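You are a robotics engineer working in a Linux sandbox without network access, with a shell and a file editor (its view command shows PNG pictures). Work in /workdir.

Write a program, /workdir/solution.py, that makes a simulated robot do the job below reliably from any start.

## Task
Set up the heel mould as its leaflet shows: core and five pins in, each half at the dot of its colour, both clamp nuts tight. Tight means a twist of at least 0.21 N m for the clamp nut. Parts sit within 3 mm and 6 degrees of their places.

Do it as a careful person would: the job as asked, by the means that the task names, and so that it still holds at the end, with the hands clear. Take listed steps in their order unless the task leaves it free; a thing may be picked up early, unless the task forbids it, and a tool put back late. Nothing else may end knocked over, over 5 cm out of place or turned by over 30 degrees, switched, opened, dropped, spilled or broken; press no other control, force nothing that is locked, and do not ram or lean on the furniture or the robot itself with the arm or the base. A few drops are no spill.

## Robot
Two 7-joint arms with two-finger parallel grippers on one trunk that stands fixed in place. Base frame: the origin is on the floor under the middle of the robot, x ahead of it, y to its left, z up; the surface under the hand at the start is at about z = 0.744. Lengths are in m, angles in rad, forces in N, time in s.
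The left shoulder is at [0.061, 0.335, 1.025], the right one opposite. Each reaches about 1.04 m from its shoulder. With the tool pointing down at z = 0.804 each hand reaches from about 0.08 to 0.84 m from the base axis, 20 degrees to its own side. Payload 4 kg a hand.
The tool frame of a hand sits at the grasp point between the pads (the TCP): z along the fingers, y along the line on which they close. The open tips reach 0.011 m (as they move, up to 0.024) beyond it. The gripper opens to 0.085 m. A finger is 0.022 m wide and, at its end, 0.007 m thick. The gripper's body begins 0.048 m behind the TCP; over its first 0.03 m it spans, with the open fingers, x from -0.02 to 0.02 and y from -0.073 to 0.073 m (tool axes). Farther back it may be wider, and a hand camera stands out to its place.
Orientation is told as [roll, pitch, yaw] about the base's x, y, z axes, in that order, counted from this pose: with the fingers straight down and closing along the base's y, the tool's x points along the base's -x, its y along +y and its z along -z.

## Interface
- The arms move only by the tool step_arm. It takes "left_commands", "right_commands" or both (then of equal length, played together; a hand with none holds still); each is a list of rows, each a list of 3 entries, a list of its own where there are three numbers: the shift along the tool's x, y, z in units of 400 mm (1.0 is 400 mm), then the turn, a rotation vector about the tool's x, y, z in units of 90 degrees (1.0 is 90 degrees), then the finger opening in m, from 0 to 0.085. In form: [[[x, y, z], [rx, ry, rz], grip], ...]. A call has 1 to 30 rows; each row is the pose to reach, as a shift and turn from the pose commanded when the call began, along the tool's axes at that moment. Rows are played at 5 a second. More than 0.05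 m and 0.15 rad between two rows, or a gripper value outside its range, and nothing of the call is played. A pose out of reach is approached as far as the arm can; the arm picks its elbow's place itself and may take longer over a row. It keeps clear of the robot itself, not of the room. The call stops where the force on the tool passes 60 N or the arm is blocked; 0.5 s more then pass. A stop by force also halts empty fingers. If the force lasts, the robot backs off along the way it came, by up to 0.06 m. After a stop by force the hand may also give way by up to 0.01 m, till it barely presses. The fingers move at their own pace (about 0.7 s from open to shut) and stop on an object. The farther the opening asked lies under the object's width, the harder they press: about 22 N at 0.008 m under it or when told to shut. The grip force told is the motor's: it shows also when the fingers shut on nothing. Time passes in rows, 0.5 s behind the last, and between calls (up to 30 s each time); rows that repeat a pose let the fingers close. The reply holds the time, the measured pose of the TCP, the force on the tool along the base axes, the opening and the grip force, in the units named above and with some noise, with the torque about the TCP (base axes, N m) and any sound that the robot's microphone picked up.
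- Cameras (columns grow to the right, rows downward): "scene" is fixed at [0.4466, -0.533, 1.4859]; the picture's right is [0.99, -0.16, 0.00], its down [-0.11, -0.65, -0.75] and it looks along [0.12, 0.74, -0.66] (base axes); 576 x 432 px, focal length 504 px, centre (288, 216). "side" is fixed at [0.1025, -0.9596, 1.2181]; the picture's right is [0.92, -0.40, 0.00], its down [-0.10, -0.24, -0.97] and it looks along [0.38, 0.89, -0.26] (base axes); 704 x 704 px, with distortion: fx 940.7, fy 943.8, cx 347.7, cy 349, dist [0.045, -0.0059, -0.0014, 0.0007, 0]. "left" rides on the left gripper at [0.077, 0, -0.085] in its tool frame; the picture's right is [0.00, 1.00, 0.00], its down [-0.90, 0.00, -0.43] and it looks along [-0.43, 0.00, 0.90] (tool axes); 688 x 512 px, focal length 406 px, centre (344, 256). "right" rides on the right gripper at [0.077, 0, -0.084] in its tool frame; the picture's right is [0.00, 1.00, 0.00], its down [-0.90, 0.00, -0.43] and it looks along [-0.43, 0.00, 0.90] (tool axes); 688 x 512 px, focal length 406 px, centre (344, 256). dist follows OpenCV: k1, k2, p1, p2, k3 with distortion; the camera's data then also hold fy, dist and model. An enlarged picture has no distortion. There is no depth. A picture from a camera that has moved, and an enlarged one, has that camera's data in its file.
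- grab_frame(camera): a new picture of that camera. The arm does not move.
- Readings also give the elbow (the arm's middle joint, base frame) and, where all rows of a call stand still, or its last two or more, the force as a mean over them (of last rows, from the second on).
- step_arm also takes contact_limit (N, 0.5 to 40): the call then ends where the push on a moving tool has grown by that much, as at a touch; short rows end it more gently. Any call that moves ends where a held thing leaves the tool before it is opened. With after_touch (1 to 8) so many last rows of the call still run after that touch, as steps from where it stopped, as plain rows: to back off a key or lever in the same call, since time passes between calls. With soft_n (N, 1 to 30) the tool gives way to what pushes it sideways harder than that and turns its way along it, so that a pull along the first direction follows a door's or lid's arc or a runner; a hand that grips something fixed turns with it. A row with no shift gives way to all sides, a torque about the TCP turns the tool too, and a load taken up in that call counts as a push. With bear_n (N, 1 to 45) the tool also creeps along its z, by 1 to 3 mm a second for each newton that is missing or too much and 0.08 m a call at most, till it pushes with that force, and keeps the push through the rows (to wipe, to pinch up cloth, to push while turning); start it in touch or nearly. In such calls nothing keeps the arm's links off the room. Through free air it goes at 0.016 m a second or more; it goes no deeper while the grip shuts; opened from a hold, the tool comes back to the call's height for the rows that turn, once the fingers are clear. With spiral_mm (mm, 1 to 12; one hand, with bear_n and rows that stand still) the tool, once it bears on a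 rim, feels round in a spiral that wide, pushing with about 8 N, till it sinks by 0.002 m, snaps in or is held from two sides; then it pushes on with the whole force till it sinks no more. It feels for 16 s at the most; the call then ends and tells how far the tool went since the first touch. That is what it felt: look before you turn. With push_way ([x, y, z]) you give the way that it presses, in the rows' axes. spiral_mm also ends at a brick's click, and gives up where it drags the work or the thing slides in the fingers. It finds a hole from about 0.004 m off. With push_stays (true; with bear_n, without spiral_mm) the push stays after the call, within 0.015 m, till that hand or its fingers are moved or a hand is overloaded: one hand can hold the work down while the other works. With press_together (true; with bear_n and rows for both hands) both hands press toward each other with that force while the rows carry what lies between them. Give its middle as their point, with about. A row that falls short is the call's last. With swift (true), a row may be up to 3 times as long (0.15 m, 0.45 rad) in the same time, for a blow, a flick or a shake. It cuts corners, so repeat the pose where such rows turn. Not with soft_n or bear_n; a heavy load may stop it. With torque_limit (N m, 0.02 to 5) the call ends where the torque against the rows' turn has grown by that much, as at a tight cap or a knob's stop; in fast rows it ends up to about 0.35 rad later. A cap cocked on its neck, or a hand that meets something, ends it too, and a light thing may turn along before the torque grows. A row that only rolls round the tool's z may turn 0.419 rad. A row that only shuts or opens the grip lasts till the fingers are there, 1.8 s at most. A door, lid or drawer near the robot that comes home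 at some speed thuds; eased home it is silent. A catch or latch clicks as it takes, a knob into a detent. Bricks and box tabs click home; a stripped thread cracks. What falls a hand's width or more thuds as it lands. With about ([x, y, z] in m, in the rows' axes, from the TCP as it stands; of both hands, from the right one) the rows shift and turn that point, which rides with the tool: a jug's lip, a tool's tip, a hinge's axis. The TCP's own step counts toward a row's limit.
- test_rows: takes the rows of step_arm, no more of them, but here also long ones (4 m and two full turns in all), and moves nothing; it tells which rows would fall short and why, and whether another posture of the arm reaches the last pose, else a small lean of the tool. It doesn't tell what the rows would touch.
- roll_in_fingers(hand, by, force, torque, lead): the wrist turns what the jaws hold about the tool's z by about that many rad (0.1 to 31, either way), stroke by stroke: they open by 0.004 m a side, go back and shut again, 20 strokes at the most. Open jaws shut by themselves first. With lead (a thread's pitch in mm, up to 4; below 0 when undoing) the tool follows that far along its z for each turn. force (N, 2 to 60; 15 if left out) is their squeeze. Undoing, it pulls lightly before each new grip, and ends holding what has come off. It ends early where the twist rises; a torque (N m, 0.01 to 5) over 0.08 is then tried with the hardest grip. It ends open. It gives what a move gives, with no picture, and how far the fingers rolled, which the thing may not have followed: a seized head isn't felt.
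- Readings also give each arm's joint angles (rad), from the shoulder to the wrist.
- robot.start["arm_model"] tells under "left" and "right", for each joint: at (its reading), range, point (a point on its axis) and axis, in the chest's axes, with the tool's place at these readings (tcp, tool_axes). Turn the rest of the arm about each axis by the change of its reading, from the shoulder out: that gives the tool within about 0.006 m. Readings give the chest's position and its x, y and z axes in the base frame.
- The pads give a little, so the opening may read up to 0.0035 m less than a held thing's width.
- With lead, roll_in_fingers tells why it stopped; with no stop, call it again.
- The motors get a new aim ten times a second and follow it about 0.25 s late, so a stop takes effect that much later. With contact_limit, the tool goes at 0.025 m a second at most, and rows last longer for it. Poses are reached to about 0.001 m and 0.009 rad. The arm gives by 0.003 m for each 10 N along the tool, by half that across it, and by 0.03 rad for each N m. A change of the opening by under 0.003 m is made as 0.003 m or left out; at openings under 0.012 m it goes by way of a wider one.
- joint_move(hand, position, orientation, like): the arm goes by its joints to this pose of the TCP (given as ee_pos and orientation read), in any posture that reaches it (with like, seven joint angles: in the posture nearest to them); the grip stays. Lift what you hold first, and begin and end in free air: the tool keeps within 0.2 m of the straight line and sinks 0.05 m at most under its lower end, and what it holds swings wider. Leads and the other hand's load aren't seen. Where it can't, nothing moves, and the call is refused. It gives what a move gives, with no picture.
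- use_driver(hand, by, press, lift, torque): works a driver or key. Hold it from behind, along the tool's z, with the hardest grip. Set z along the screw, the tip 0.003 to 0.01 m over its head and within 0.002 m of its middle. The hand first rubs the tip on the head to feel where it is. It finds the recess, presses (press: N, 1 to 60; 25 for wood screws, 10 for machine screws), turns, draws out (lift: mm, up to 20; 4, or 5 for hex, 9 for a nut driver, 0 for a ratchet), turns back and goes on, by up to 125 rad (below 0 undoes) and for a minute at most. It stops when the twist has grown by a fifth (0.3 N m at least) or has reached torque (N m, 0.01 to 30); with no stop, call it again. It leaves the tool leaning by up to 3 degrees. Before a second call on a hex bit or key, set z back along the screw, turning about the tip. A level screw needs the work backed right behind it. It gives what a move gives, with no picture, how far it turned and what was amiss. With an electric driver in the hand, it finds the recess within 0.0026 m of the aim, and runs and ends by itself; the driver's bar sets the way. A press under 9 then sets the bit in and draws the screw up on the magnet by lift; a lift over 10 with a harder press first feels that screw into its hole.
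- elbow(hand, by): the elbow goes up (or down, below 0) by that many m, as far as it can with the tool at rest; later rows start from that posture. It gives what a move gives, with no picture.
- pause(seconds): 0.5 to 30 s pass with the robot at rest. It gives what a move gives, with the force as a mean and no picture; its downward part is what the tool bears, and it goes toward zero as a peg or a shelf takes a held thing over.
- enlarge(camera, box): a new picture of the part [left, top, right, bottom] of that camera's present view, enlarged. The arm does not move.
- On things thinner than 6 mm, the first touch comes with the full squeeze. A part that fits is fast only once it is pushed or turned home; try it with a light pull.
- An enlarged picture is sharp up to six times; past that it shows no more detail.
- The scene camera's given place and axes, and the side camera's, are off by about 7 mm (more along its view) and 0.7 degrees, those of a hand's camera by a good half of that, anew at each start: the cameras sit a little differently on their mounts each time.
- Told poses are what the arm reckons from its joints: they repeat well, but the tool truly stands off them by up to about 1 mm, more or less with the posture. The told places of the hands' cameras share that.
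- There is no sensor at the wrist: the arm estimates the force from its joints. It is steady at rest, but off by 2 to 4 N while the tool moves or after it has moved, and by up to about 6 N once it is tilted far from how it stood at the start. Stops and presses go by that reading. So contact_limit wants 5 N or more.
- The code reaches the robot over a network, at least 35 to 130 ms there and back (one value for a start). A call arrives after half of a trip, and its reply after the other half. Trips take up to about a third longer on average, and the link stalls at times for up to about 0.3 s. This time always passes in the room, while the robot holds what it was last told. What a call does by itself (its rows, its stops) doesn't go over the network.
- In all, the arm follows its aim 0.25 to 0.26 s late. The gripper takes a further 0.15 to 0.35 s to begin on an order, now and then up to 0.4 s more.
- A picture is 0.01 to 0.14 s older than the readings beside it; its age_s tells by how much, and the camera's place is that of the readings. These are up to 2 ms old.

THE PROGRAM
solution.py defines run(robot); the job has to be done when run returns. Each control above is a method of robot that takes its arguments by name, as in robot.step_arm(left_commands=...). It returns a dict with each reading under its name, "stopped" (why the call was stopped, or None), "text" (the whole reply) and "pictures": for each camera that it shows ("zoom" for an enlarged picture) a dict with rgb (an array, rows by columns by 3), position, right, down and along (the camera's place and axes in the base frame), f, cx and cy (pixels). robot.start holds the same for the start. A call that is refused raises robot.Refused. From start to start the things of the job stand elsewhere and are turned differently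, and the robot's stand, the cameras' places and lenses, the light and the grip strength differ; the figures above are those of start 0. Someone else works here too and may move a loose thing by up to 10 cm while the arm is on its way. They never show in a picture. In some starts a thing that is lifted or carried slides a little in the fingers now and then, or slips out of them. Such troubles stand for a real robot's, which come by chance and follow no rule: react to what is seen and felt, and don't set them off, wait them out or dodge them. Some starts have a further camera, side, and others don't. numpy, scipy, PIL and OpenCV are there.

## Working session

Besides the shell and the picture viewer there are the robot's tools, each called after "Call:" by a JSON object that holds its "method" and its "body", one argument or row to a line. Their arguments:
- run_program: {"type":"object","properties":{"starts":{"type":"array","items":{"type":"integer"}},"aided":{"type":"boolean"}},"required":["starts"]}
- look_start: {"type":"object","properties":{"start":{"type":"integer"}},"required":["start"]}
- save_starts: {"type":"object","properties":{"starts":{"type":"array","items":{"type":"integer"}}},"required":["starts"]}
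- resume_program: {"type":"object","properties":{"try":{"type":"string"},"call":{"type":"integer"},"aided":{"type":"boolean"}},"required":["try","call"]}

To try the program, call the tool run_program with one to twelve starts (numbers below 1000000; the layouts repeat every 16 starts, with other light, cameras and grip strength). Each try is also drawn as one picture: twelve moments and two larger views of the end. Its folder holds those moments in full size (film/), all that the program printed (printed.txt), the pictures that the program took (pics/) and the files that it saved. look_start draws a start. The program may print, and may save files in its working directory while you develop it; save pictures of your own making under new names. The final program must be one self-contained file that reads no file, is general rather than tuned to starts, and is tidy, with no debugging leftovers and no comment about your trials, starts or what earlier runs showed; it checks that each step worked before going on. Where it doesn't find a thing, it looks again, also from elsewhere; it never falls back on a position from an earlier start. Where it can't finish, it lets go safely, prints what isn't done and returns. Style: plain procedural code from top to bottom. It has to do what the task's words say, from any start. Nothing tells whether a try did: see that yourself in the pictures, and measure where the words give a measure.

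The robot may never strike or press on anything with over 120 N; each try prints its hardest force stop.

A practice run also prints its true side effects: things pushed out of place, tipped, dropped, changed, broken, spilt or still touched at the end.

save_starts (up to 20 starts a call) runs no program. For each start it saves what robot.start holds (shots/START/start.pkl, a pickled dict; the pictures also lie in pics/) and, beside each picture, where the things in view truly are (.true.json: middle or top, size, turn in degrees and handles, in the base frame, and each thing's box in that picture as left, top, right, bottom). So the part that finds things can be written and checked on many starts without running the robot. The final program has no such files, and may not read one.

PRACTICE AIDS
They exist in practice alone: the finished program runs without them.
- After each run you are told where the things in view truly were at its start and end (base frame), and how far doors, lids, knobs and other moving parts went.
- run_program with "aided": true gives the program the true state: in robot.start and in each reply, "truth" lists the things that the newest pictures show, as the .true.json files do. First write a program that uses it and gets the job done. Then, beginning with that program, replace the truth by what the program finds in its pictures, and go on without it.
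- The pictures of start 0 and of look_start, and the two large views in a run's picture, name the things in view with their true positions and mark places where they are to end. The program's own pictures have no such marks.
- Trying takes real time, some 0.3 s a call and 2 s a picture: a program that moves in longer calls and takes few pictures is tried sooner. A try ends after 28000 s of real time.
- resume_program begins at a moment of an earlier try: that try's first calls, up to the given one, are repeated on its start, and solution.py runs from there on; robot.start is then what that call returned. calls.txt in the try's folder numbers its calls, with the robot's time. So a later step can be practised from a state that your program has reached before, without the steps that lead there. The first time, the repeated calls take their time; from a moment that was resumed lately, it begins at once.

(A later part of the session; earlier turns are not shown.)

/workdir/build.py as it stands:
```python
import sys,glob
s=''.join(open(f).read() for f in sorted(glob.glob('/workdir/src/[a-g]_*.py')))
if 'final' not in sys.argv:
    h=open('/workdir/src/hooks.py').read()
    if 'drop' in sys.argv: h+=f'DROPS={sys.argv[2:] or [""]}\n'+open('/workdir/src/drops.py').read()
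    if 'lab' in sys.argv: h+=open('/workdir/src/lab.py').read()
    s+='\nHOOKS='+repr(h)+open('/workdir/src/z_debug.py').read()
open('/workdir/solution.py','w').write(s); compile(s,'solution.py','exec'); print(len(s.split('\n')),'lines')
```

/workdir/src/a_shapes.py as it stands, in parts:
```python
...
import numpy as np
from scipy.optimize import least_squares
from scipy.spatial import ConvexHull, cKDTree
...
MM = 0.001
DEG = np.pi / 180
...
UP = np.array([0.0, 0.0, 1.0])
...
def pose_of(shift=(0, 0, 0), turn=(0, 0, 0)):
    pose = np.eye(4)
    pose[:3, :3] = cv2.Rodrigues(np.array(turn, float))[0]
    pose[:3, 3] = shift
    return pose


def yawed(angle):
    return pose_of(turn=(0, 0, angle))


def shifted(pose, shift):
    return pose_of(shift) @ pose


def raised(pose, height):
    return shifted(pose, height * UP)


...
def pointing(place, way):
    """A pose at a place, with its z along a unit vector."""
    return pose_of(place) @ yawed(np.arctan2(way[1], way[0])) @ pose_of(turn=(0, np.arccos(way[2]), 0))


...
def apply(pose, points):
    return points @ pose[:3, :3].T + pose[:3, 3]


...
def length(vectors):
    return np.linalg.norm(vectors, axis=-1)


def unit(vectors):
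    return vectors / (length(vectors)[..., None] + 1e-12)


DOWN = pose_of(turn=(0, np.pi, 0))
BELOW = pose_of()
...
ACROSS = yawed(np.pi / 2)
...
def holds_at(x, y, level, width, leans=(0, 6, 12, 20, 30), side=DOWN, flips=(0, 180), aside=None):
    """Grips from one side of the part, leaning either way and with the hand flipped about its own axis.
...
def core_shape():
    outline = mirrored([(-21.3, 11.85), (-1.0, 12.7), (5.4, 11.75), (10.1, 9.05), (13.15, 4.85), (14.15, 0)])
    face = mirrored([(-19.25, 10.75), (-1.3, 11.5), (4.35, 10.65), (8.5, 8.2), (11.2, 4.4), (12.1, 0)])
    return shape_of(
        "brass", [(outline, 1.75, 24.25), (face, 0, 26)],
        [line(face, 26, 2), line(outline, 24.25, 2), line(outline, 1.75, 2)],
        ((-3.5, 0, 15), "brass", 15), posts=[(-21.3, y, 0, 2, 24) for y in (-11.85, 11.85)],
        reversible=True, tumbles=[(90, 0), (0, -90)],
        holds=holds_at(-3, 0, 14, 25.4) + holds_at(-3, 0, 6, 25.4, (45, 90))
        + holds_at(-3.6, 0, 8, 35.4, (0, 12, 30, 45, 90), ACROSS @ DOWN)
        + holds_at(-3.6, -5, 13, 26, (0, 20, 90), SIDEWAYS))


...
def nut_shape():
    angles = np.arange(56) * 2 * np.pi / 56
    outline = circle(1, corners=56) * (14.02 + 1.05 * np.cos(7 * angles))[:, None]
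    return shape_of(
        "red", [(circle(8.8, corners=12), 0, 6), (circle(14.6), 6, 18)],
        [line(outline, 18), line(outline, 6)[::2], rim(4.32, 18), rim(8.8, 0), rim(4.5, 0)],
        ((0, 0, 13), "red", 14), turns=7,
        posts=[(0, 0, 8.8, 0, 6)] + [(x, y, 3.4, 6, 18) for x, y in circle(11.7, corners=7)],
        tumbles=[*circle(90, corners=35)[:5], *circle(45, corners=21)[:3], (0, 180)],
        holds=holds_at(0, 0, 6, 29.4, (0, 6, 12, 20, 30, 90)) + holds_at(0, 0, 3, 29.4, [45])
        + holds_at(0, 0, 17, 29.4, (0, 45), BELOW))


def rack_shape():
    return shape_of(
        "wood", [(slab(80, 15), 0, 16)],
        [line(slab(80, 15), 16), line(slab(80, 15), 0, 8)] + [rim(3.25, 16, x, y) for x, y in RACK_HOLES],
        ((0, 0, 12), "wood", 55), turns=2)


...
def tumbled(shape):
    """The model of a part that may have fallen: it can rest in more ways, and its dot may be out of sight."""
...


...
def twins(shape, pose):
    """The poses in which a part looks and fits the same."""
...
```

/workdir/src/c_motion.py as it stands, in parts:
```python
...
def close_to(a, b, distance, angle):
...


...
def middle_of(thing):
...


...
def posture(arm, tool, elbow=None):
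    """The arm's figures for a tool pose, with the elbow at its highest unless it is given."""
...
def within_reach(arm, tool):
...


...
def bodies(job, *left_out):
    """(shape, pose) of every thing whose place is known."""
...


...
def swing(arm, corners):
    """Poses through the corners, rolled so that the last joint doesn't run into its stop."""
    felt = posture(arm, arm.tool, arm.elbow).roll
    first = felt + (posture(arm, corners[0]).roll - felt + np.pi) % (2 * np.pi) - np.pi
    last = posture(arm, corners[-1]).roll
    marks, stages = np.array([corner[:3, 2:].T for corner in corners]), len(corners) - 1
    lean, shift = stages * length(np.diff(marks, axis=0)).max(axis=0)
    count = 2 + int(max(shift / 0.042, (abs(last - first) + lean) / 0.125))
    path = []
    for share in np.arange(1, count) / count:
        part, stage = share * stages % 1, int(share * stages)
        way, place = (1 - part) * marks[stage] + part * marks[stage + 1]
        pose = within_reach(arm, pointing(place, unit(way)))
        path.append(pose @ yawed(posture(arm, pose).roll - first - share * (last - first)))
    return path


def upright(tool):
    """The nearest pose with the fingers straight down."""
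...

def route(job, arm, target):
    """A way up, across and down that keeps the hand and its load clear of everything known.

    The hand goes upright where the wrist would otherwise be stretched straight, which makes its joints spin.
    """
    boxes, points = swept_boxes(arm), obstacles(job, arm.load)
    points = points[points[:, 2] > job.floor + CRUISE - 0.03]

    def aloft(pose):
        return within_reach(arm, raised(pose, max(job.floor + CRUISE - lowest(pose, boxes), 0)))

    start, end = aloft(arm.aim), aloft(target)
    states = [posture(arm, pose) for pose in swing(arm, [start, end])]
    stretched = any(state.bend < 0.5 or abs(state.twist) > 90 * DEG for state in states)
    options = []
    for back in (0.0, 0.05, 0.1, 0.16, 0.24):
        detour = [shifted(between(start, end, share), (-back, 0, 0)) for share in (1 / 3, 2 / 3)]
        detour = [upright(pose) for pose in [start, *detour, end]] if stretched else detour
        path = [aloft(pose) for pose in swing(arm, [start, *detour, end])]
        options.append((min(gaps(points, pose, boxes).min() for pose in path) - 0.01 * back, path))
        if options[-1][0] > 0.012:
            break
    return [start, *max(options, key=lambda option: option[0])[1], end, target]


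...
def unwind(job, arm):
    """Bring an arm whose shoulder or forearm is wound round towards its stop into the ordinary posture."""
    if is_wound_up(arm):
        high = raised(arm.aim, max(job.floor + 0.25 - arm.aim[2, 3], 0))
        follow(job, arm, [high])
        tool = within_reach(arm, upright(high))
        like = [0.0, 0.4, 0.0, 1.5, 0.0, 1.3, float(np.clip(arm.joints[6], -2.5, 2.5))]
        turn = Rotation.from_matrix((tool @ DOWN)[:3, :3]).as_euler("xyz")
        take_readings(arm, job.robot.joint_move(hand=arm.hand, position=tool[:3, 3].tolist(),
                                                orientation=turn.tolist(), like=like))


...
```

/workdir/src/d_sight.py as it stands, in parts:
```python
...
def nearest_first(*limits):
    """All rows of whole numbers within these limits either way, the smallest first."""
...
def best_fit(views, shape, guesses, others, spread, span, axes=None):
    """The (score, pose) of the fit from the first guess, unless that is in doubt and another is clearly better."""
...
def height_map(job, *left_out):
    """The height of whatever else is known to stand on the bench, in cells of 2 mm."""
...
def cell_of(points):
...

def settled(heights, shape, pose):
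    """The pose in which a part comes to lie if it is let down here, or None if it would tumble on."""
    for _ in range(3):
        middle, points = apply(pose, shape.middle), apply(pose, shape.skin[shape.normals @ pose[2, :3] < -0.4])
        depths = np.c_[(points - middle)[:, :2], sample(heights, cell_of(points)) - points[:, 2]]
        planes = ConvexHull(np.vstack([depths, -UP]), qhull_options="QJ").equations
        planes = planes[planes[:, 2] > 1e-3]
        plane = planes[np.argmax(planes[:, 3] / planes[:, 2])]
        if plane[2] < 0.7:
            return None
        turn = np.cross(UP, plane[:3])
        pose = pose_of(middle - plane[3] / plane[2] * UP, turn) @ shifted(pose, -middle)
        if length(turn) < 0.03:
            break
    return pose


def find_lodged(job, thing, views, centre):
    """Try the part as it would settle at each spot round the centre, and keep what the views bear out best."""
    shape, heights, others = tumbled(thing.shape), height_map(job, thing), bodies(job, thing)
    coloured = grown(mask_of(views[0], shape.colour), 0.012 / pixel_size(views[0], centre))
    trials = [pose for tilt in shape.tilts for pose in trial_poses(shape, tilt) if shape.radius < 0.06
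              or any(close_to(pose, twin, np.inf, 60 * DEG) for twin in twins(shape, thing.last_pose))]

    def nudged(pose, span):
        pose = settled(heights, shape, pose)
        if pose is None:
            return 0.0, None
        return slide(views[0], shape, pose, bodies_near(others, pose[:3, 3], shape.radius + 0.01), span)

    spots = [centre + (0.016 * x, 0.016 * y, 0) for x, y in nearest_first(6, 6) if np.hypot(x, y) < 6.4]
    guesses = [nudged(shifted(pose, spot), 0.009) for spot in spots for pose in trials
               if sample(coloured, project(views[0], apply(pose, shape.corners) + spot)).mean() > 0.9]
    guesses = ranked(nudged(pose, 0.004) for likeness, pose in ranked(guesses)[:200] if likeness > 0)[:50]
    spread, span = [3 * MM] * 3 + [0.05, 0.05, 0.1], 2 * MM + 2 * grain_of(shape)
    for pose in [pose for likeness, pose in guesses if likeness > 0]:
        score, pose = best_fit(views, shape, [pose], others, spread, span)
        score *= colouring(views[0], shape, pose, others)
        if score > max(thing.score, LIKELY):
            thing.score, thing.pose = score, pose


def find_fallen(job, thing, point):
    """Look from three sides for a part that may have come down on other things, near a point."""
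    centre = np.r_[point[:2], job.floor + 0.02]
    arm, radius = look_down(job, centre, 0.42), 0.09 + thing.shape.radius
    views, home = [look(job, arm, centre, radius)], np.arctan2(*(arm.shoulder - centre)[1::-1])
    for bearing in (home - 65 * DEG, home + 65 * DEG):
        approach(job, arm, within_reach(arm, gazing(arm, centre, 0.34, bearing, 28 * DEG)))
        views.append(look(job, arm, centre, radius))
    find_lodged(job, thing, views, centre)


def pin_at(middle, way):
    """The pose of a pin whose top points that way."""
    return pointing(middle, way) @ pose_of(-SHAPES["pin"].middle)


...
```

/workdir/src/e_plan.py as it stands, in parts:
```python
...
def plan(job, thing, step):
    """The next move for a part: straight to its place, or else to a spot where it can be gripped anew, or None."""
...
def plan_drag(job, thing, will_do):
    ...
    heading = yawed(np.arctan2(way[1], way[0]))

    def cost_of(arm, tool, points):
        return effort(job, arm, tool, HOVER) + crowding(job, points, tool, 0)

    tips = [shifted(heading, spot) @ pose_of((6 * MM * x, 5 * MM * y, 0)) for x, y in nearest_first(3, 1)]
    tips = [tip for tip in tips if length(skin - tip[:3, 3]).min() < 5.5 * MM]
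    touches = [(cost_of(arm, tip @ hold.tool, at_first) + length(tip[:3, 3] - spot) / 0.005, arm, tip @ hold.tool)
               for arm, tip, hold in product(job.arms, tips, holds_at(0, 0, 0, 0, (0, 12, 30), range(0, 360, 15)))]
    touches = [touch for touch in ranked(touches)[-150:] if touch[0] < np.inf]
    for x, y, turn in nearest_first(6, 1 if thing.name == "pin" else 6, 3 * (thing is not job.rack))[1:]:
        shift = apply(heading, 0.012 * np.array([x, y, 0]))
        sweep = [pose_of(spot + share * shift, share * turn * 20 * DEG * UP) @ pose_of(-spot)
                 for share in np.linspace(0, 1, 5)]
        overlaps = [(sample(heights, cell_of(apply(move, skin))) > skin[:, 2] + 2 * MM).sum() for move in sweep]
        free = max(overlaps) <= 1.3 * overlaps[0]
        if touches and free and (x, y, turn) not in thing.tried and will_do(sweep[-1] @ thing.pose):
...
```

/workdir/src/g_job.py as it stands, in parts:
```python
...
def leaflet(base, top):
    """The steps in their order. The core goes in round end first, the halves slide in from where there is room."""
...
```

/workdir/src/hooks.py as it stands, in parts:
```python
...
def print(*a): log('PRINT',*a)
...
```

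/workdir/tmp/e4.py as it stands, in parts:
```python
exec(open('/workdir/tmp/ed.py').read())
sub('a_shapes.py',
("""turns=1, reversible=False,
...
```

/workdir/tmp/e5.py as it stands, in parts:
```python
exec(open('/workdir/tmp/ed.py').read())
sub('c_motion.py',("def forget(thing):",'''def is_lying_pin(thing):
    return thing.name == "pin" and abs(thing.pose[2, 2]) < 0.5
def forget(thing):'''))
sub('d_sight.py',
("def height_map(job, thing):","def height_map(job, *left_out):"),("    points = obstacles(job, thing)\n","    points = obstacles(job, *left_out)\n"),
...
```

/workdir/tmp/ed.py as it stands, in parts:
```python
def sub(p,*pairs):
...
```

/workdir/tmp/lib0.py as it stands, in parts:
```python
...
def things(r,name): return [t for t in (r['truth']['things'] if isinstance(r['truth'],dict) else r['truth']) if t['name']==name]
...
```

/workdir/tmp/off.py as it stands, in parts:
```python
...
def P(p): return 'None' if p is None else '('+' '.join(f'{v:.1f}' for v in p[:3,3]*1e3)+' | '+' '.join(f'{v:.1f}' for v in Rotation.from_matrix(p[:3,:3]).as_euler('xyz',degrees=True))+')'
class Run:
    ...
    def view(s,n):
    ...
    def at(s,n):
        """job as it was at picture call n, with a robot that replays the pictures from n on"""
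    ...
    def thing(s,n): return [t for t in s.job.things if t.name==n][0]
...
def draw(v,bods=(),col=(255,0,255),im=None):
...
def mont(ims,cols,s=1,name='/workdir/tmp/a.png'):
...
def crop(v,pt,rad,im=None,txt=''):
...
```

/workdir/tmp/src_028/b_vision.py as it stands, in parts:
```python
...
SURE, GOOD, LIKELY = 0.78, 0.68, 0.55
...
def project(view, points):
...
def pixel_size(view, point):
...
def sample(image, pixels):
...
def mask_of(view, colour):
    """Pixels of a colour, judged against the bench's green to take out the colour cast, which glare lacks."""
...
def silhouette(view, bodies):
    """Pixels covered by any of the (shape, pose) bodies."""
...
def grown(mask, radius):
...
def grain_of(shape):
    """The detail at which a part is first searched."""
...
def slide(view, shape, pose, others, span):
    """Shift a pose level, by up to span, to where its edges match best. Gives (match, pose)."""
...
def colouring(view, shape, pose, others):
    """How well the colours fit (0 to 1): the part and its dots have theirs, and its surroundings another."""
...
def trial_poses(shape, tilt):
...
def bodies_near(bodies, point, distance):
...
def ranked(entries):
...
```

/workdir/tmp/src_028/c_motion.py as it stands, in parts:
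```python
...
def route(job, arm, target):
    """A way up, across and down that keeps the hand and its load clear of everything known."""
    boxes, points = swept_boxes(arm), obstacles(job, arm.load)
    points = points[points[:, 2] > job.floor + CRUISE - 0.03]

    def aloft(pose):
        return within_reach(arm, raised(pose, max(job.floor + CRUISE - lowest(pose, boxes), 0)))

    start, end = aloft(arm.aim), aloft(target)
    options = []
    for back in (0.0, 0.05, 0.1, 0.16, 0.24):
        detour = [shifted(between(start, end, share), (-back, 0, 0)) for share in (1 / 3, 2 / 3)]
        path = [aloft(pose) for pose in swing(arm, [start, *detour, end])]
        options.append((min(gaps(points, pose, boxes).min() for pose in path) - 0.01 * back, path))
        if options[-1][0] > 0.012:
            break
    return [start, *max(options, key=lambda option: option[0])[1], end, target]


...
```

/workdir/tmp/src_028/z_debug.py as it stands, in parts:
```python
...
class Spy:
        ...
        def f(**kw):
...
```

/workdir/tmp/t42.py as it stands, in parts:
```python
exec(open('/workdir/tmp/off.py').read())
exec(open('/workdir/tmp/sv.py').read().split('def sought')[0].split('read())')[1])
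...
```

```bash
cd /workdir && export OMP_NUM_THREADS=1 OPENBLAS_NUM_THREADS=1; sed -i 's/holds_at(0, 0, 0, 0, (0, 12, 30), range(0, 360, 15))/holds_at(0, 0, 0, 0, (0, 12, 30), DOWN, range(0, 360, 15))/' src/e_plan.py; grep -E "^\[1[4-6][0-9][0-9] " runs/029_start6/log.txt | grep -E "nut|STUCK|picked" | sed -E 's/\.0\b//g' | cut -c1-170 | head -40; python3 tmp/calls.py 29:12 84 92 -j | cut -c1-170; python3 - <<'E'
exec(open('/workdir/tmp/off.py').read())
r=Run(29,7); ims=[]
for n in [n for n in sorted(r.zooms+r.frames) if n<=208][-3:]:
    j=r.at(n); v=r.view(n); ims.append(crop(v,(.555,.160,.752),0.06,draw(v,bodies(j)),n))
r=Run(29,6)
for n in [n for n in r.zooms if 1480<n<1620][::3][:6]:
    j=r.at(n); v=r.view(n); im=draw(v,bodies(j)); cv2.putText(im,str(n),(5,25),0,0.9,(0,255,255),2); ims.append(im)
mont(ims,3,0.6)
E
```

```text
[1401 2303s]  SEEK clamp nut [343.  92.  15.]
[1413 2328s]  again clamp nut 0.97 (-1.6 0.2 -0 | 0 0 0.4) err [-0.6  0.3  0.3] tilt 0 yaw -41
[1415 2328s]  SOUGHT clamp nut 0.8 (342.6 95 762.9 | 90 -0 -109.2) err [-0.9 -0.1  0.9] tilt 90 yaw -109
[1415 2328s] PLAN clamp nut right RELAY 0.0294 (327.8 104 778.8 | 12.9 -0 160.8) (402.7 68.4 779.2 | 2.6 0 160.3)
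[1423 2360s]  again clamp nut 0.9 (0.2 0.8 -2.5 | -0.5 -0.2 -0.1) err [ 1.8 -0.1  0.9] tilt 90 yaw -109
[1426 2367s]  picked 0.0288 0.0288 20.5
[1430 2375s]  SEEK clamp nut [418.  62.  15.]
[1435 2383s]  again clamp nut 0.97 (1.3 -0 -0 | 0 -0 -0.4) err [0.7 0.5 0.2] tilt 0 yaw -41
[1437 2383s]  SOUGHT clamp nut 0.88 (419.3 65.5 763 | 90 0 -109.5) err [0.8 0.5 1. ] tilt 90 yaw -109
[1437 2383s] PLAN clamp nut left RELAY 0.0294 (404.5 74.6 779 | 12.9 0 160.5) (402.7 68.4 779.2 | 2.6 0 160.3)
[1446 2416s]  again clamp nut 0.89 (-0.1 -0.5 1.3 | 0.1 -0.1 -0.1) err [-0.6  0.4  1. ] tilt 90 yaw -109
[1449 2423s]  picked 0.0288 0.0288 20.9
[1453 2432s]  SEEK clamp nut [418.  62.  15.]
[1462 2451s]  again clamp nut 0.97 (-0 -0.2 -0 | 0 -0 0) err [0.8 0.3 0.2] tilt 0 yaw -41
[1464 2451s]  SOUGHT clamp nut 0.84 (420.7 64.4 763 | 90 0 -110) err [ 1.3 -0.5  1. ] tilt 90 yaw -110
[1464 2451s] PLAN clamp nut right RELAY 0.0294 (406 73.7 778.9 | -12.9 -0 -20) (432.3 -63.4 779.2 | -2.6 -0 160.3)
[1468 2470s]  again clamp nut 0.98 (-0.1 -0.7 0.4 | -0.1 -0.5 -0.4) err [ 0.7 -1.   1. ] tilt 90 yaw -110
[1471 2477s]  picked 0.0288 0.0288 20.9
[1478 2492s]  SEEK clamp nut [417. -57.  15.]
[1483 2500s]  again clamp nut 0.99 (0.5 -0.1 -0 | -0 -0 -0.1) err [1.3 0.3 0.2] tilt 0 yaw -41
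[1486 2500s]  SOUGHT clamp nut 0.77 (414.6 -59.5 763 | 90 -0 69.8) err [1.1 0.4 1. ] tilt 90 yaw 70
[1486 2500s] PLAN clamp nut right RELAY 0.0294 (429.3 -68.8 778.9 | -12.9 -0 159.8) (432.3 -63.4 779.2 | -2.6 -0 160.3)
[1491 2522s]  again clamp nut 0.96 (0.1 0.6 0.7 | 0 -0.2 -0.2) err [ 1.6 -0.4  1. ] tilt 90 yaw 70
[1494 2529s]  picked 0.0291 0.0291 21
[1498 2538s]  SEEK clamp nut [417. -57.  15.]
[1503 2545s]  again clamp nut 1 (-0.3 0.4 -0 | -0 -0 -0) err [1.  0.6 0.2] tilt 0 yaw -41
[1505 2545s]  SOUGHT clamp nut 0.84 (414.9 -58.9 763 | 90 -0 70.3) err [1.3 0.  1. ] tilt 90 yaw 71
[1505 2545s] PLAN clamp nut right RELAY 0.0294 (429.6 -68.1 778.9 | -12.9 -0 160.3) (432.3 -63.4 779.2 | -2.6 -0 160.3)
[1510 2566s]  again clamp nut 0.97 (0.1 0.6 0.9 | 0.1 -0.2 -0.2) err [ 2.  -0.9  1. ] tilt 90 yaw 71
[1513 2572s]  picked 0.0291 0.0291 20.4
[1517 2582s]  SEEK clamp nut [417. -57.  15.]
[1522 2589s]  again clamp nut 0.99 (0.2 0.1 -0 | -0 -0 0) err [1.1 0.7 0.2] tilt 0 yaw -41
[1524 2589s]  SOUGHT clamp nut 0.88 (415 -58.6 763 | 90 -0 70.1) err [0.4 0.3 1. ] tilt 90 yaw 70
[1524 2589s] PLAN clamp nut right RELAY 0.0294 (429.7 -67.8 778.9 | 12.9 -0 -19.9) (402.7 68.4 779.2 | 2.6 0 160.3)
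[1529 2610s]  again clamp nut 0.89 (0.3 1.2 0.2 | -0.1 -0.1 -0.1) err [ 0.2 -0.9  1. ] tilt 90 yaw 70
[1532 2617s]  picked 0.0288 0.0288 20.4
[1538 2631s]  STUCK (2.2 0.2 -0 | -0.1 0 -0.3) [-1.4, -0.5, 2.4]
[1540 2634s]  SEEK clamp nut [418.  62.  15.]
[1545 2642s]  again clamp nut 0.97 (-0.4 -0.3 -0 | 0 -0 0.1) err [0.8 0.3 0.2] tilt 0 yaw -41
[1547 2642s]  SOUGHT clamp nut 0.91 (418.8 65 763 | 90 0 -109.9) err [1.4 0.1 1. ] tilt 90 yaw -110
88 step r 8  137.0 [0.6022, -0.3086, 1.0614] [-0.08  0.77  0.17  0.73 -0.42  1.9   1.22] [ 0.35 -0.36  1.33] 
89 step r 8  138.9 [0.6009, -0.3077, 1.0594] [-0.18  0.91 -0.38  0.5   0.01  2.05  0.71] [ 0.39 -0.39  1.28] 
90 step r 11  139.9 [0.5989, -0.3067, 1.0586] [-0.16  0.91 -0.35  0.51  0.01  2.05  0.62] [ 0.38 -0.39  1.29] 
91 step r 15  141.5 [0.595, -0.3046, 1.0609] [ 0.03  0.86  0.02  0.53 -0.05  2.05  0.11] [ 0.38 -0.33  1.3 ] 
92 step r 16  145.2 [0.6029, -0.297, 1.061] [ 0.48  0.7   0.49  0.92  0.1   1.67 -1.51] [ 0.31 -0.21  1.34] 
```

View /workdir/tmp/a.png

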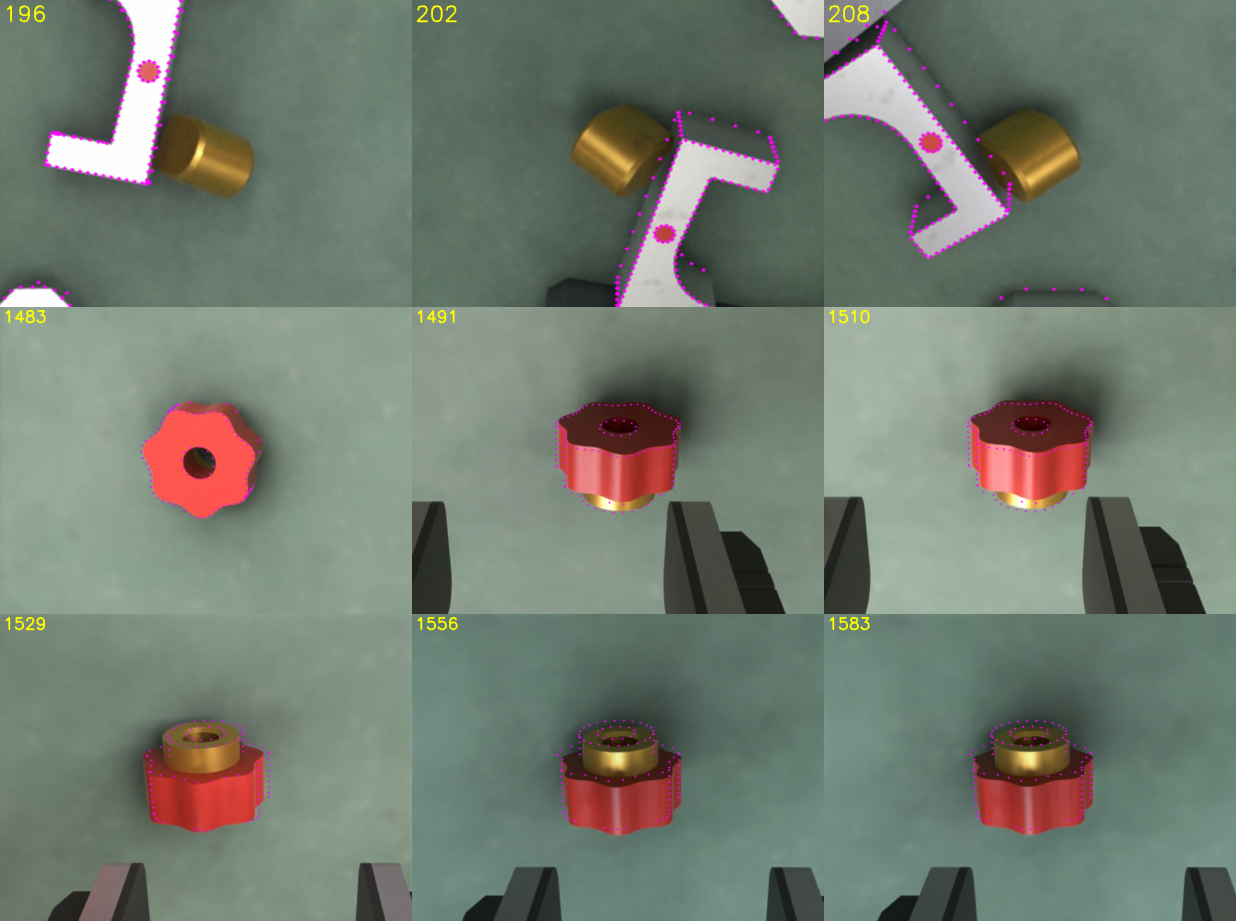

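```bash
cd /workdir && export OMP_NUM_THREADS=1 OPENBLAS_NUM_THREADS=1; python3 - <<'E'
exec(open('tmp/ed.py').read())
sub('c_motion.py',
(('    marks, stages = np.array','def route'),'''    marks = np.array([corner[:3, 2:].T for corner in corners])
    stages = np.cumsum(np.r_[0, (length(np.diff(marks, axis=0)) / (0.125, 0.042)).max(axis=1) + 0.01])
    count = 2 + int(np.hypot(stages[-1], (last - first) / 0.125))
    path = []
    for share in np.arange(1, count) / count:
        way, place = interp1d(stages, marks, axis=0)(share * stages[-1])
        pose = within_reach(arm, pointing(place, unit(way)))
        path.append(pose @ yawed(posture(arm, pose).roll - first - share * (last - first)))
    return path


def eased(arm, tool):
    """The pose set upright far enough to bend the wrist well; stretched straight, its joints would spin."""
    lean = unit(np.cross(UP, -tool[2, :3])) * np.arccos(np.clip(-tool[2, 2], -1, 1))
    for share in np.linspace(0, 1, 6):
        pose = within_reach(arm, tool @ pose_of(turn=share * lean))
        state = posture(arm, pose)
        if state.bend * np.cos(state.twist) > 0.6:
            break
    return pose


'''),
('''    """A way up, across and down that keeps the hand and its load clear of everything known.

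    The hand goes upright where the wrist would otherwise be stretched straight, which makes its joints spin.
    """''','''    """A way up, across and down that keeps the hand and its load clear of everything known."""'''),
(('    states = [posture(arm, pose) for pose in swing','    options = []'),''),
('''        detour = [upright(pose) for pose in [start, *detour, end]] if stretched else detour
''','''        detour = [eased(arm, pose) for pose in [start, *detour, end]]
'''),
('tool = within_reach(arm, upright(high))','tool = eased(arm, high)'))
sub('a_shapes.py',('from scipy.optimize','from scipy.interpolate import interp1d\nfrom scipy.optimize'),
(('        holds=holds_at(0, 0, 6, 29.4','def rack_shape'),'''        holds=holds_at(0, 0, 6, 29.4, (0, 6, 12, 20, 30, 90)) + holds_at(0, 0, 6, 29.4, [90], ACROSS @ DOWN)
        + holds_at(0, 0, 3, 29.4, [45], ACROSS @ DOWN) + holds_at(0, 0, 17, 29.4, (0, 45), ACROSS @ BELOW))


'''))
sub('d_sight.py',
(('def settled','def find_fallen'),'''def underneath(heights, shape, pose):
    """For the points of a part's underside: x and y from its middle, and how deep they lie in other things."""
    points = apply(pose, shape.skin[shape.normals @ pose[2, :3] < -0.4])
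    return np.c_[(points - apply(pose, shape.middle))[:, :2], sample(heights, cell_of(points)) - points[:, 2]]


def propped(heights, shape, pose):
    """The pose in which a part touches down here, if something keeps it from tipping."""
    return raised(pose, np.quantile(underneath(heights, shape, pose)[:, 2], 0.9) + MM)


def settled(heights, shape, pose):
    """The pose in which a part comes to lie if it is let down here, or None if it would tumble on."""
    for _ in range(3):
        planes = ConvexHull(np.vstack([underneath(heights, shape, pose), -UP]), qhull_options="QJ").equations
        planes = planes[planes[:, 2] > 1e-3]
        plane = planes[np.argmax(planes[:, 3] / planes[:, 2])]
        if plane[2] < 0.7:
            return None
        middle, turn = apply(pose, shape.middle), np.cross(UP, plane[:3])
        pose = pose_of(middle - plane[3] / plane[2] * UP, turn) @ shifted(pose, -middle)
        if length(turn) < 0.03:
            break
    return pose


def find_lodged(job, thing, views, centre, trials, come_down):
    """Let the part come down in the trial poses at each spot round the centre, and keep what the views bear out."""
    shape, heights, others = thing.shape, height_map(job, thing), bodies(job, thing)
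    coloured = grown(mask_of(views[0], shape.colour), 0.012 / pixel_size(views[0], centre))

    def nudged(pose, span):
        pose = come_down(heights, shape, pose)
        if pose is None:
            return 0.0, None
        return slide(views[0], shape, pose, bodies_near(others, pose[:3, 3], shape.radius + 0.01), span)

    spots = [centre + (0.016 * x, 0.016 * y, 0) for x, y in nearest_first(6, 6) if np.hypot(x, y) < 6.4]
    guesses = [nudged(shifted(pose, spot), 0.009) for spot in spots for pose in trials
               if sample(coloured, project(views[0], apply(pose, shape.corners) + spot)).mean() > 0.9]
    guesses = ranked(nudged(pose, 0.004) for likeness, pose in ranked(guesses)[:200] if likeness > 0)[:50]
    spread, span = [3 * MM] * 3 + [0.05, 0.05, 0.1], 2 * MM + 2 * grain_of(shape)
    for pose in [pose for likeness, pose in guesses if likeness > 0]:
        score, pose = best_fit(views, shape, [pose], others, spread, span)
        score *= colouring(views[0], shape, pose, others)
        if score > max(thing.score, LIKELY):
            thing.score, thing.pose = score, pose


'''),
('''    find_lodged(job, thing, views, centre)
''','''    shape = tumbled(thing.shape)
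    trials = [pose for tilt in shape.tilts for pose in trial_poses(shape, tilt) if shape.radius < 0.06
              or any(close_to(pose, twin, np.inf, 60 * DEG) for twin in twins(shape, thing.last_pose))]
    find_lodged(job, thing, views, centre, trials, settled)
    if thing.score < GOOD and shape.radius < 0.03:
        trials = [pose_of(turn=turn) @ pose_of(-shape.middle) for turn in Rotation.random(1500).as_rotvec()]
        find_lodged(job, thing, views, centre, trials, propped)
'''))
E
cat > tmp/t43.py <<'E'
exec(open('/workdir/tmp/off.py').read())
r=Run(29,7); vs=[]
for n in (196,202,208): j=r.at(n); vs.append(r.view(n))
t=r.thing('core'); c=np.array([.555,.160,j.floor+.02]); ims=[]
for k in range(3):
    t.pose=None; t.score=0; t0=time.time()
    trials = [pose_of(turn=turn) @ pose_of(-t.shape.middle) for turn in Rotation.random(1500).as_rotvec()]
    LIKELY=0.1
    find_lodged(j,t,vs,c,trials,propped); print(t.score,P(t.pose),middle_of(t),np.degrees(np.arccos(t.pose[2,2])),time.time()-t0)
    ims+=[crop(v,middle_of(t),0.035,draw(v,[(t.shape,t.pose)])) for v in vs]
mont(ims,3,0.5)
E
python3 tmp/t43.py; python3 tmp/t42.py 2>&1 | cut -c1-400 | head -5
```

```text
0.4424160514644961 (595.6 154.8 781.6 | -177.0 -3.0 -11.2) [0.593 0.156 0.768] 175.7562207689037 33.060524702072144
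0.3631453873137337 (551.5 148.3 751.3 | -63.5 -86.3 -46.5) [0.556 0.161 0.748] 88.34233082427141 31.286573886871338
0.40824242274668343 (588.7 107.3 772.8 | -151.8 9.9 78.9) [0.582 0.103 0.762] 150.28748364190614 32.62814450263977
0.24324194167355406 0.02975656444235841
13
0.70/1.7/-0.5 0.64/1.8/-0.6 0.58/1.9/-0.7 0.51/2.1/-0.7 0.44/2.2/-0.8 0.36/2.4/-0.9 0.29/2.6/-1.0 0.22/2.9/-1.1 0.18/-2.8/-1.1 0.18/-2.2/-1.2 0.23/-1.7/-1.3 0.31/-1.4/-1.4 0.40/-1.2/-1.5
20
0.78/1.4/-0.7 0.70/1.2/-0.7 0.64/1.0/-0.7 0.62/0.8/-0.8 0.64/0.5/-0.8 0.70/0.3/-0.9 0.75/0.2/-0.9 0.72/0.2/-0.9 0.69/0.3/-1.0 0.66/0.3/-1.0 0.65/0.2/-1.1 0.68/0.1/-1.1 0.73/-0.0/-1.1 0.80/-0.1/-1.2 0.75/-0.2/-1.2 0.72/-0.3/-1.3 0.71/-0.5/-1.3 0.65/-0.7/-1.3 0.55/-1.0/-1.4 0.51/-1.1/-1.5
```

View /workdir/tmp/a.png

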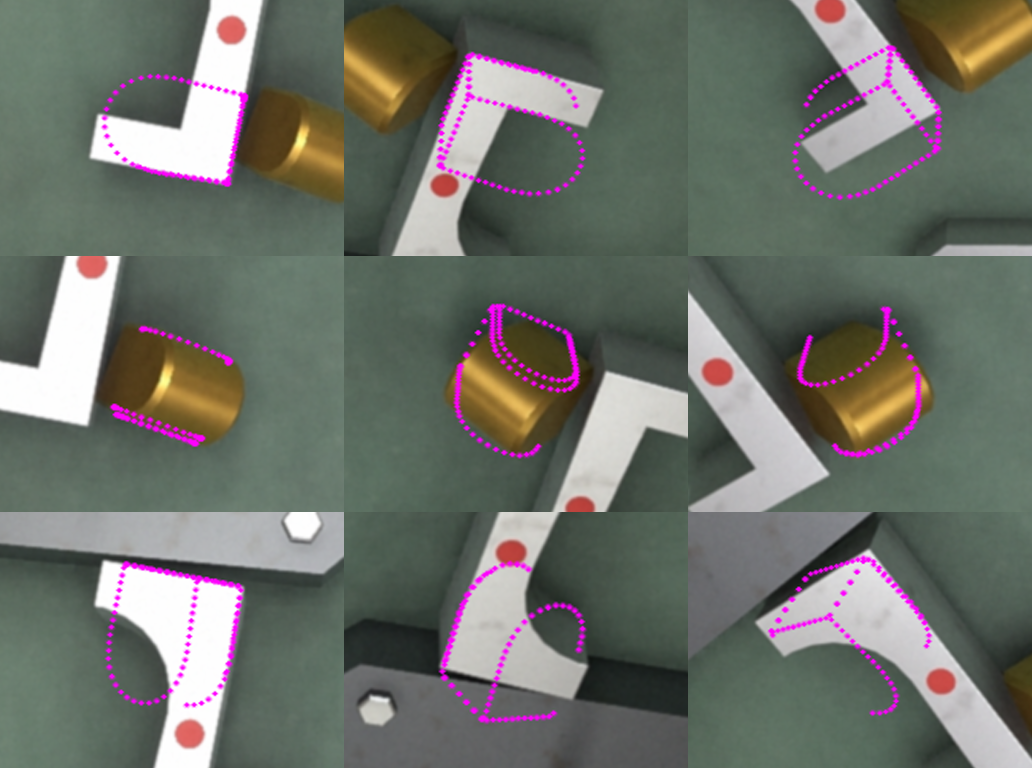

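```bash
cd /workdir && export OMP_NUM_THREADS=1 OPENBLAS_NUM_THREADS=1; python3 - <<'E'
exec(open('tmp/ed.py').read())
sub('a_shapes.py',('posts=[(-21.3, y, 0, 2, 24) for y in (-11.85, 11.85)],','posts=[(-21.3, y, 0, 2, 24) for y in (-11.85, 11.85)] + [(1.5, 0, 12.6, 2, 24)],'))
sub('d_sight.py',
(('def underneath','def find_fallen'),'''def settled(heights, shape, pose):
    """The pose in which a part comes to lie if it is let down here, or None if it would tumble on."""
    for _ in range(3):
        middle, points = apply(pose, shape.middle), apply(pose, shape.skin[shape.normals @ pose[2, :3] < -0.4])
        depths = np.c_[(points - middle)[:, :2], sample(heights, cell_of(points)) - points[:, 2]]
        planes = ConvexHull(np.vstack([depths, -UP]), qhull_options="QJ").equations
        planes = planes[planes[:, 2] > 1e-3]
        plane = planes[np.argmax(planes[:, 3] / planes[:, 2])]
        if plane[2] < 0.7:
            return None
        turn = np.cross(UP, plane[:3])
        pose = pose_of(middle - plane[3] / plane[2] * UP, turn) @ shifted(pose, -middle)
        if length(turn) < 0.03:
            break
    return pose


def settled_guesses(job, thing, views, centre):
    """The likeliest of the poses in which a part would settle at the spots round the centre."""
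    shape, heights, others = tumbled(thing.shape), height_map(job, thing), bodies(job, thing)
    coloured = grown(mask_of(views[0], shape.colour), 0.012 / pixel_size(views[0], centre))
    trials = [pose for tilt in shape.tilts for pose in trial_poses(shape, tilt) if shape.radius < 0.06
              or any(close_to(pose, twin, np.inf, 60 * DEG) for twin in twins(shape, thing.last_pose))]

    def nudged(pose, span):
        pose = settled(heights, shape, pose)
        if pose is None:
            return 0.0, None
        return slide(views[0], shape, pose, bodies_near(others, pose[:3, 3], shape.radius + 0.01), span)

    spots = [centre + (0.016 * x, 0.016 * y, 0) for x, y in nearest_first(6, 6) if np.hypot(x, y) < 6.4]
    guesses = [nudged(shifted(pose, spot), 0.009) for spot in spots for pose in trials
               if sample(coloured, project(views[0], apply(pose, shape.corners) + spot)).mean() > 0.9]
    guesses = ranked(nudged(pose, 0.004) for likeness, pose in ranked(guesses)[:200] if likeness > 0)
    return [pose for likeness, pose in guesses[:50] if likeness > 0]


def propped_guesses(job, thing, views, centre):
    """Poses at any slant in which a small part best fills a patch of its colour in all the views."""
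    shape, sides = thing.shape, []
    if shape.radius > 0.03:
        return []
    for view in views:
        unexplained = ~grown(silhouette(view, bodies(job, thing)), 2)
        sides.append((view, np.where(mask_of(view, shape.colour), 0.3 + 0.7 * unexplained, -1)))

    def filling(pose):
        return sum(worth[silhouette(view, [(shape, pose)])].sum() for view, worth in sides), pose

    spots = centre + 4 * MM * np.array(nearest_first(12, 12, 8))
    glow = sum(sample(cv2.GaussianBlur(worth, (0, 0), 0.007 / pixel_size(view, centre)), project(view, spots))
               for view, worth in sides)
    guesses = [filling(pose_of(spots[glow.argmax()], turn) @ pose_of(-shape.skin.mean(0)))
               for turn in Rotation.random(3000).as_rotvec()]
    return [pose for _, pose in ranked(guesses)[:50]]


'''),
(('    shape = tumbled(thing.shape)\n    trials','def pin_at'),'''    shape, others, spread = thing.shape, bodies(job, thing), [3 * MM] * 3 + [0.05, 0.05, 0.1]
    for guesses in (settled_guesses, propped_guesses):
        for guess in guesses(job, thing, views, centre) if thing.score < GOOD else ():
            score, pose = best_fit(views, shape, [guess], others, spread, 2 * MM + 2 * grain_of(shape))
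            score *= colouring(views[0], shape, pose, others)
            if score > max(thing.score, LIKELY):
                thing.score, thing.pose = score, pose


'''))
E
cat > tmp/t43.py <<'E'
exec(open('/workdir/tmp/off.py').read())
r=Run(29,7); vs=[]
for n in (196,202,208): j=r.at(n); vs.append(r.view(n))
t=r.thing('core'); c=np.array([.555,.160,j.floor+.02]); ims=[]; o=bodies(j,t)
for k in range(3):
    t0=time.time()
    G=propped_guesses(j,t,vs,c); F=ranked(best_fit(vs,t.shape,[g],o,[3*MM]*3+[.05,.05,.1],3.2*MM) for g in G); t.score,t.pose=F[0]
    print([round(f[0],2) for f in F[:8]],colouring(vs[0],t.shape,t.pose,o),P(t.pose),middle_of(t),np.degrees(np.arccos(t.pose[2,2])),time.time()-t0)
    ims+=[crop(v,middle_of(t),0.035,draw(v,[(t.shape,t.pose)])) for v in vs]
mont(ims,3,0.5)
st=leaflet(j.base,r.thing('top plate'))[0]; m=plan(j,t,st); print(m and (m.arm.hand,m.hold.width,P(m.start@m.hold.tool@DOWN),P(m.end),m.final))
E
python3 tmp/t43.py
```

```text
[np.float64(0.84), np.float64(0.82), np.float64(0.78), np.float64(0.78), np.float64(0.78), np.float64(0.78), np.float64(0.78), np.float64(0.77)] 1.0 (564.5 157.6 761.2 | 179.5 -60.5 158.7) [0.556 0.161 0.752] 119.48297734052821 4.051193475723267
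[np.float64(0.85), np.float64(0.84), np.float64(0.84), np.float64(0.78), np.float64(0.78), np.float64(0.78), np.float64(0.76), np.float64(0.76)] 1.0 (564.5 157.6 761.1 | 179.4 -60.4 158.8) [0.556 0.161 0.752] 119.59876938269663 3.9953854084014893
[np.float64(0.85), np.float64(0.77), np.float64(0.77), np.float64(0.77), np.float64(0.76), np.float64(0.71), np.float64(0.58), np.float64(0.57)] 1.0 (564.5 157.6 761.2 | 179.5 -60.5 158.7) [0.556 0.161 0.752] 119.50735701483492 3.890936851501465
('left', 0.0254, '(563.6 157.9 772.0 | -0.2 -15.5 158.3)', '(368.1 -73.2 731.3 | 0.0 0.0 30.0)', False)
```

View /workdir/tmp/a.png

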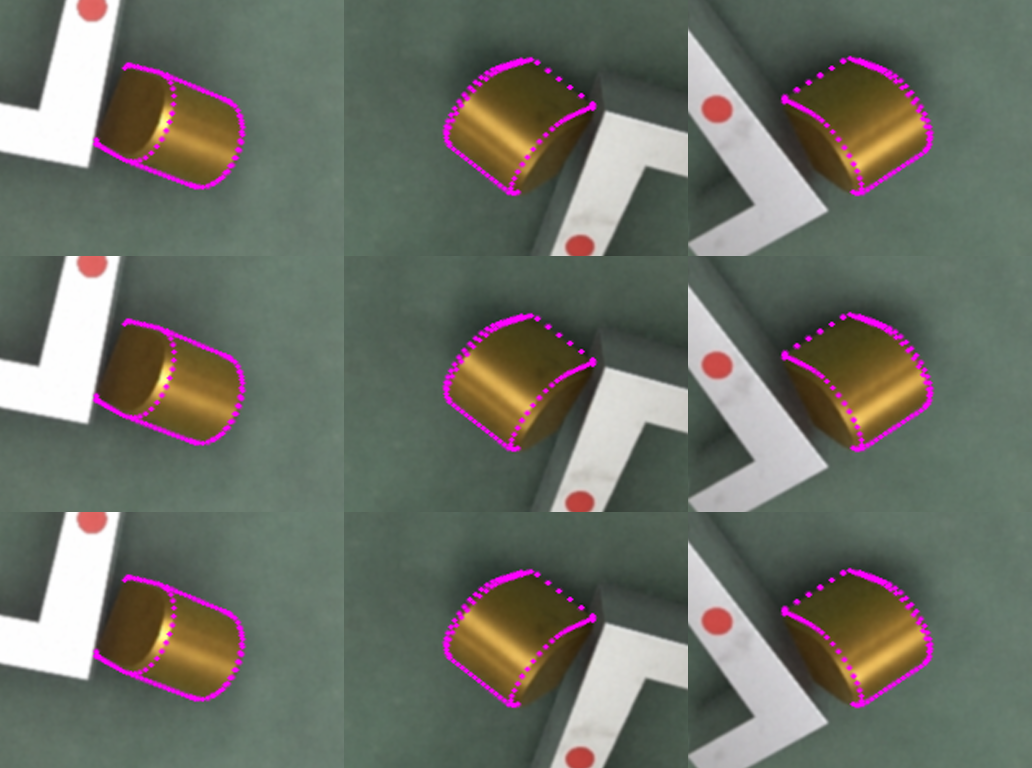

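```bash
cd /workdir && export OMP_NUM_THREADS=1 OPENBLAS_NUM_THREADS=1; python3 build.py drop && (timeout 400 python3 tmp/t31.py "nut" 1 | cut -c1-130)
```

```text
2049 lines
clamp nut [90.  0.] [0.68 0.12] l45/45w29>0 r0/0w29>0 (11s)
clamp nut [89. 16.] [0.78 0.09] FAIL (0s)
clamp nut [84. 32.] [ 0.47 -0.01] r45/45w29>0 r0/0w29>0 (11s)
clamp nut [77. 46.] [ 0.5  -0.03] l8/13w29>90 l45/45w29>0 r0/0w29>0 (22s)
clamp nut [68. 59.] [ 0.48 -0.19] l10/0w29>90 l45/45w29>0 r0/0w29>0 (23s)
clamp nut [45.  0.] [ 0.53 -0.38] r0/45w29>0 r0/0w29>0 (12s)
clamp nut [43. 13.] [0.73 0.08] l6/45w29>0 r0/0w29>0 (12s)
clamp nut [37. 25.] [0.69 0.08] l15/30w29>0 r0/0w29>0 (12s)
clamp nut [  0 180] [ 0.54 -0.  ] l45/45w29>90 l45/45w29>0 r0/0w29>0 (23s)
```

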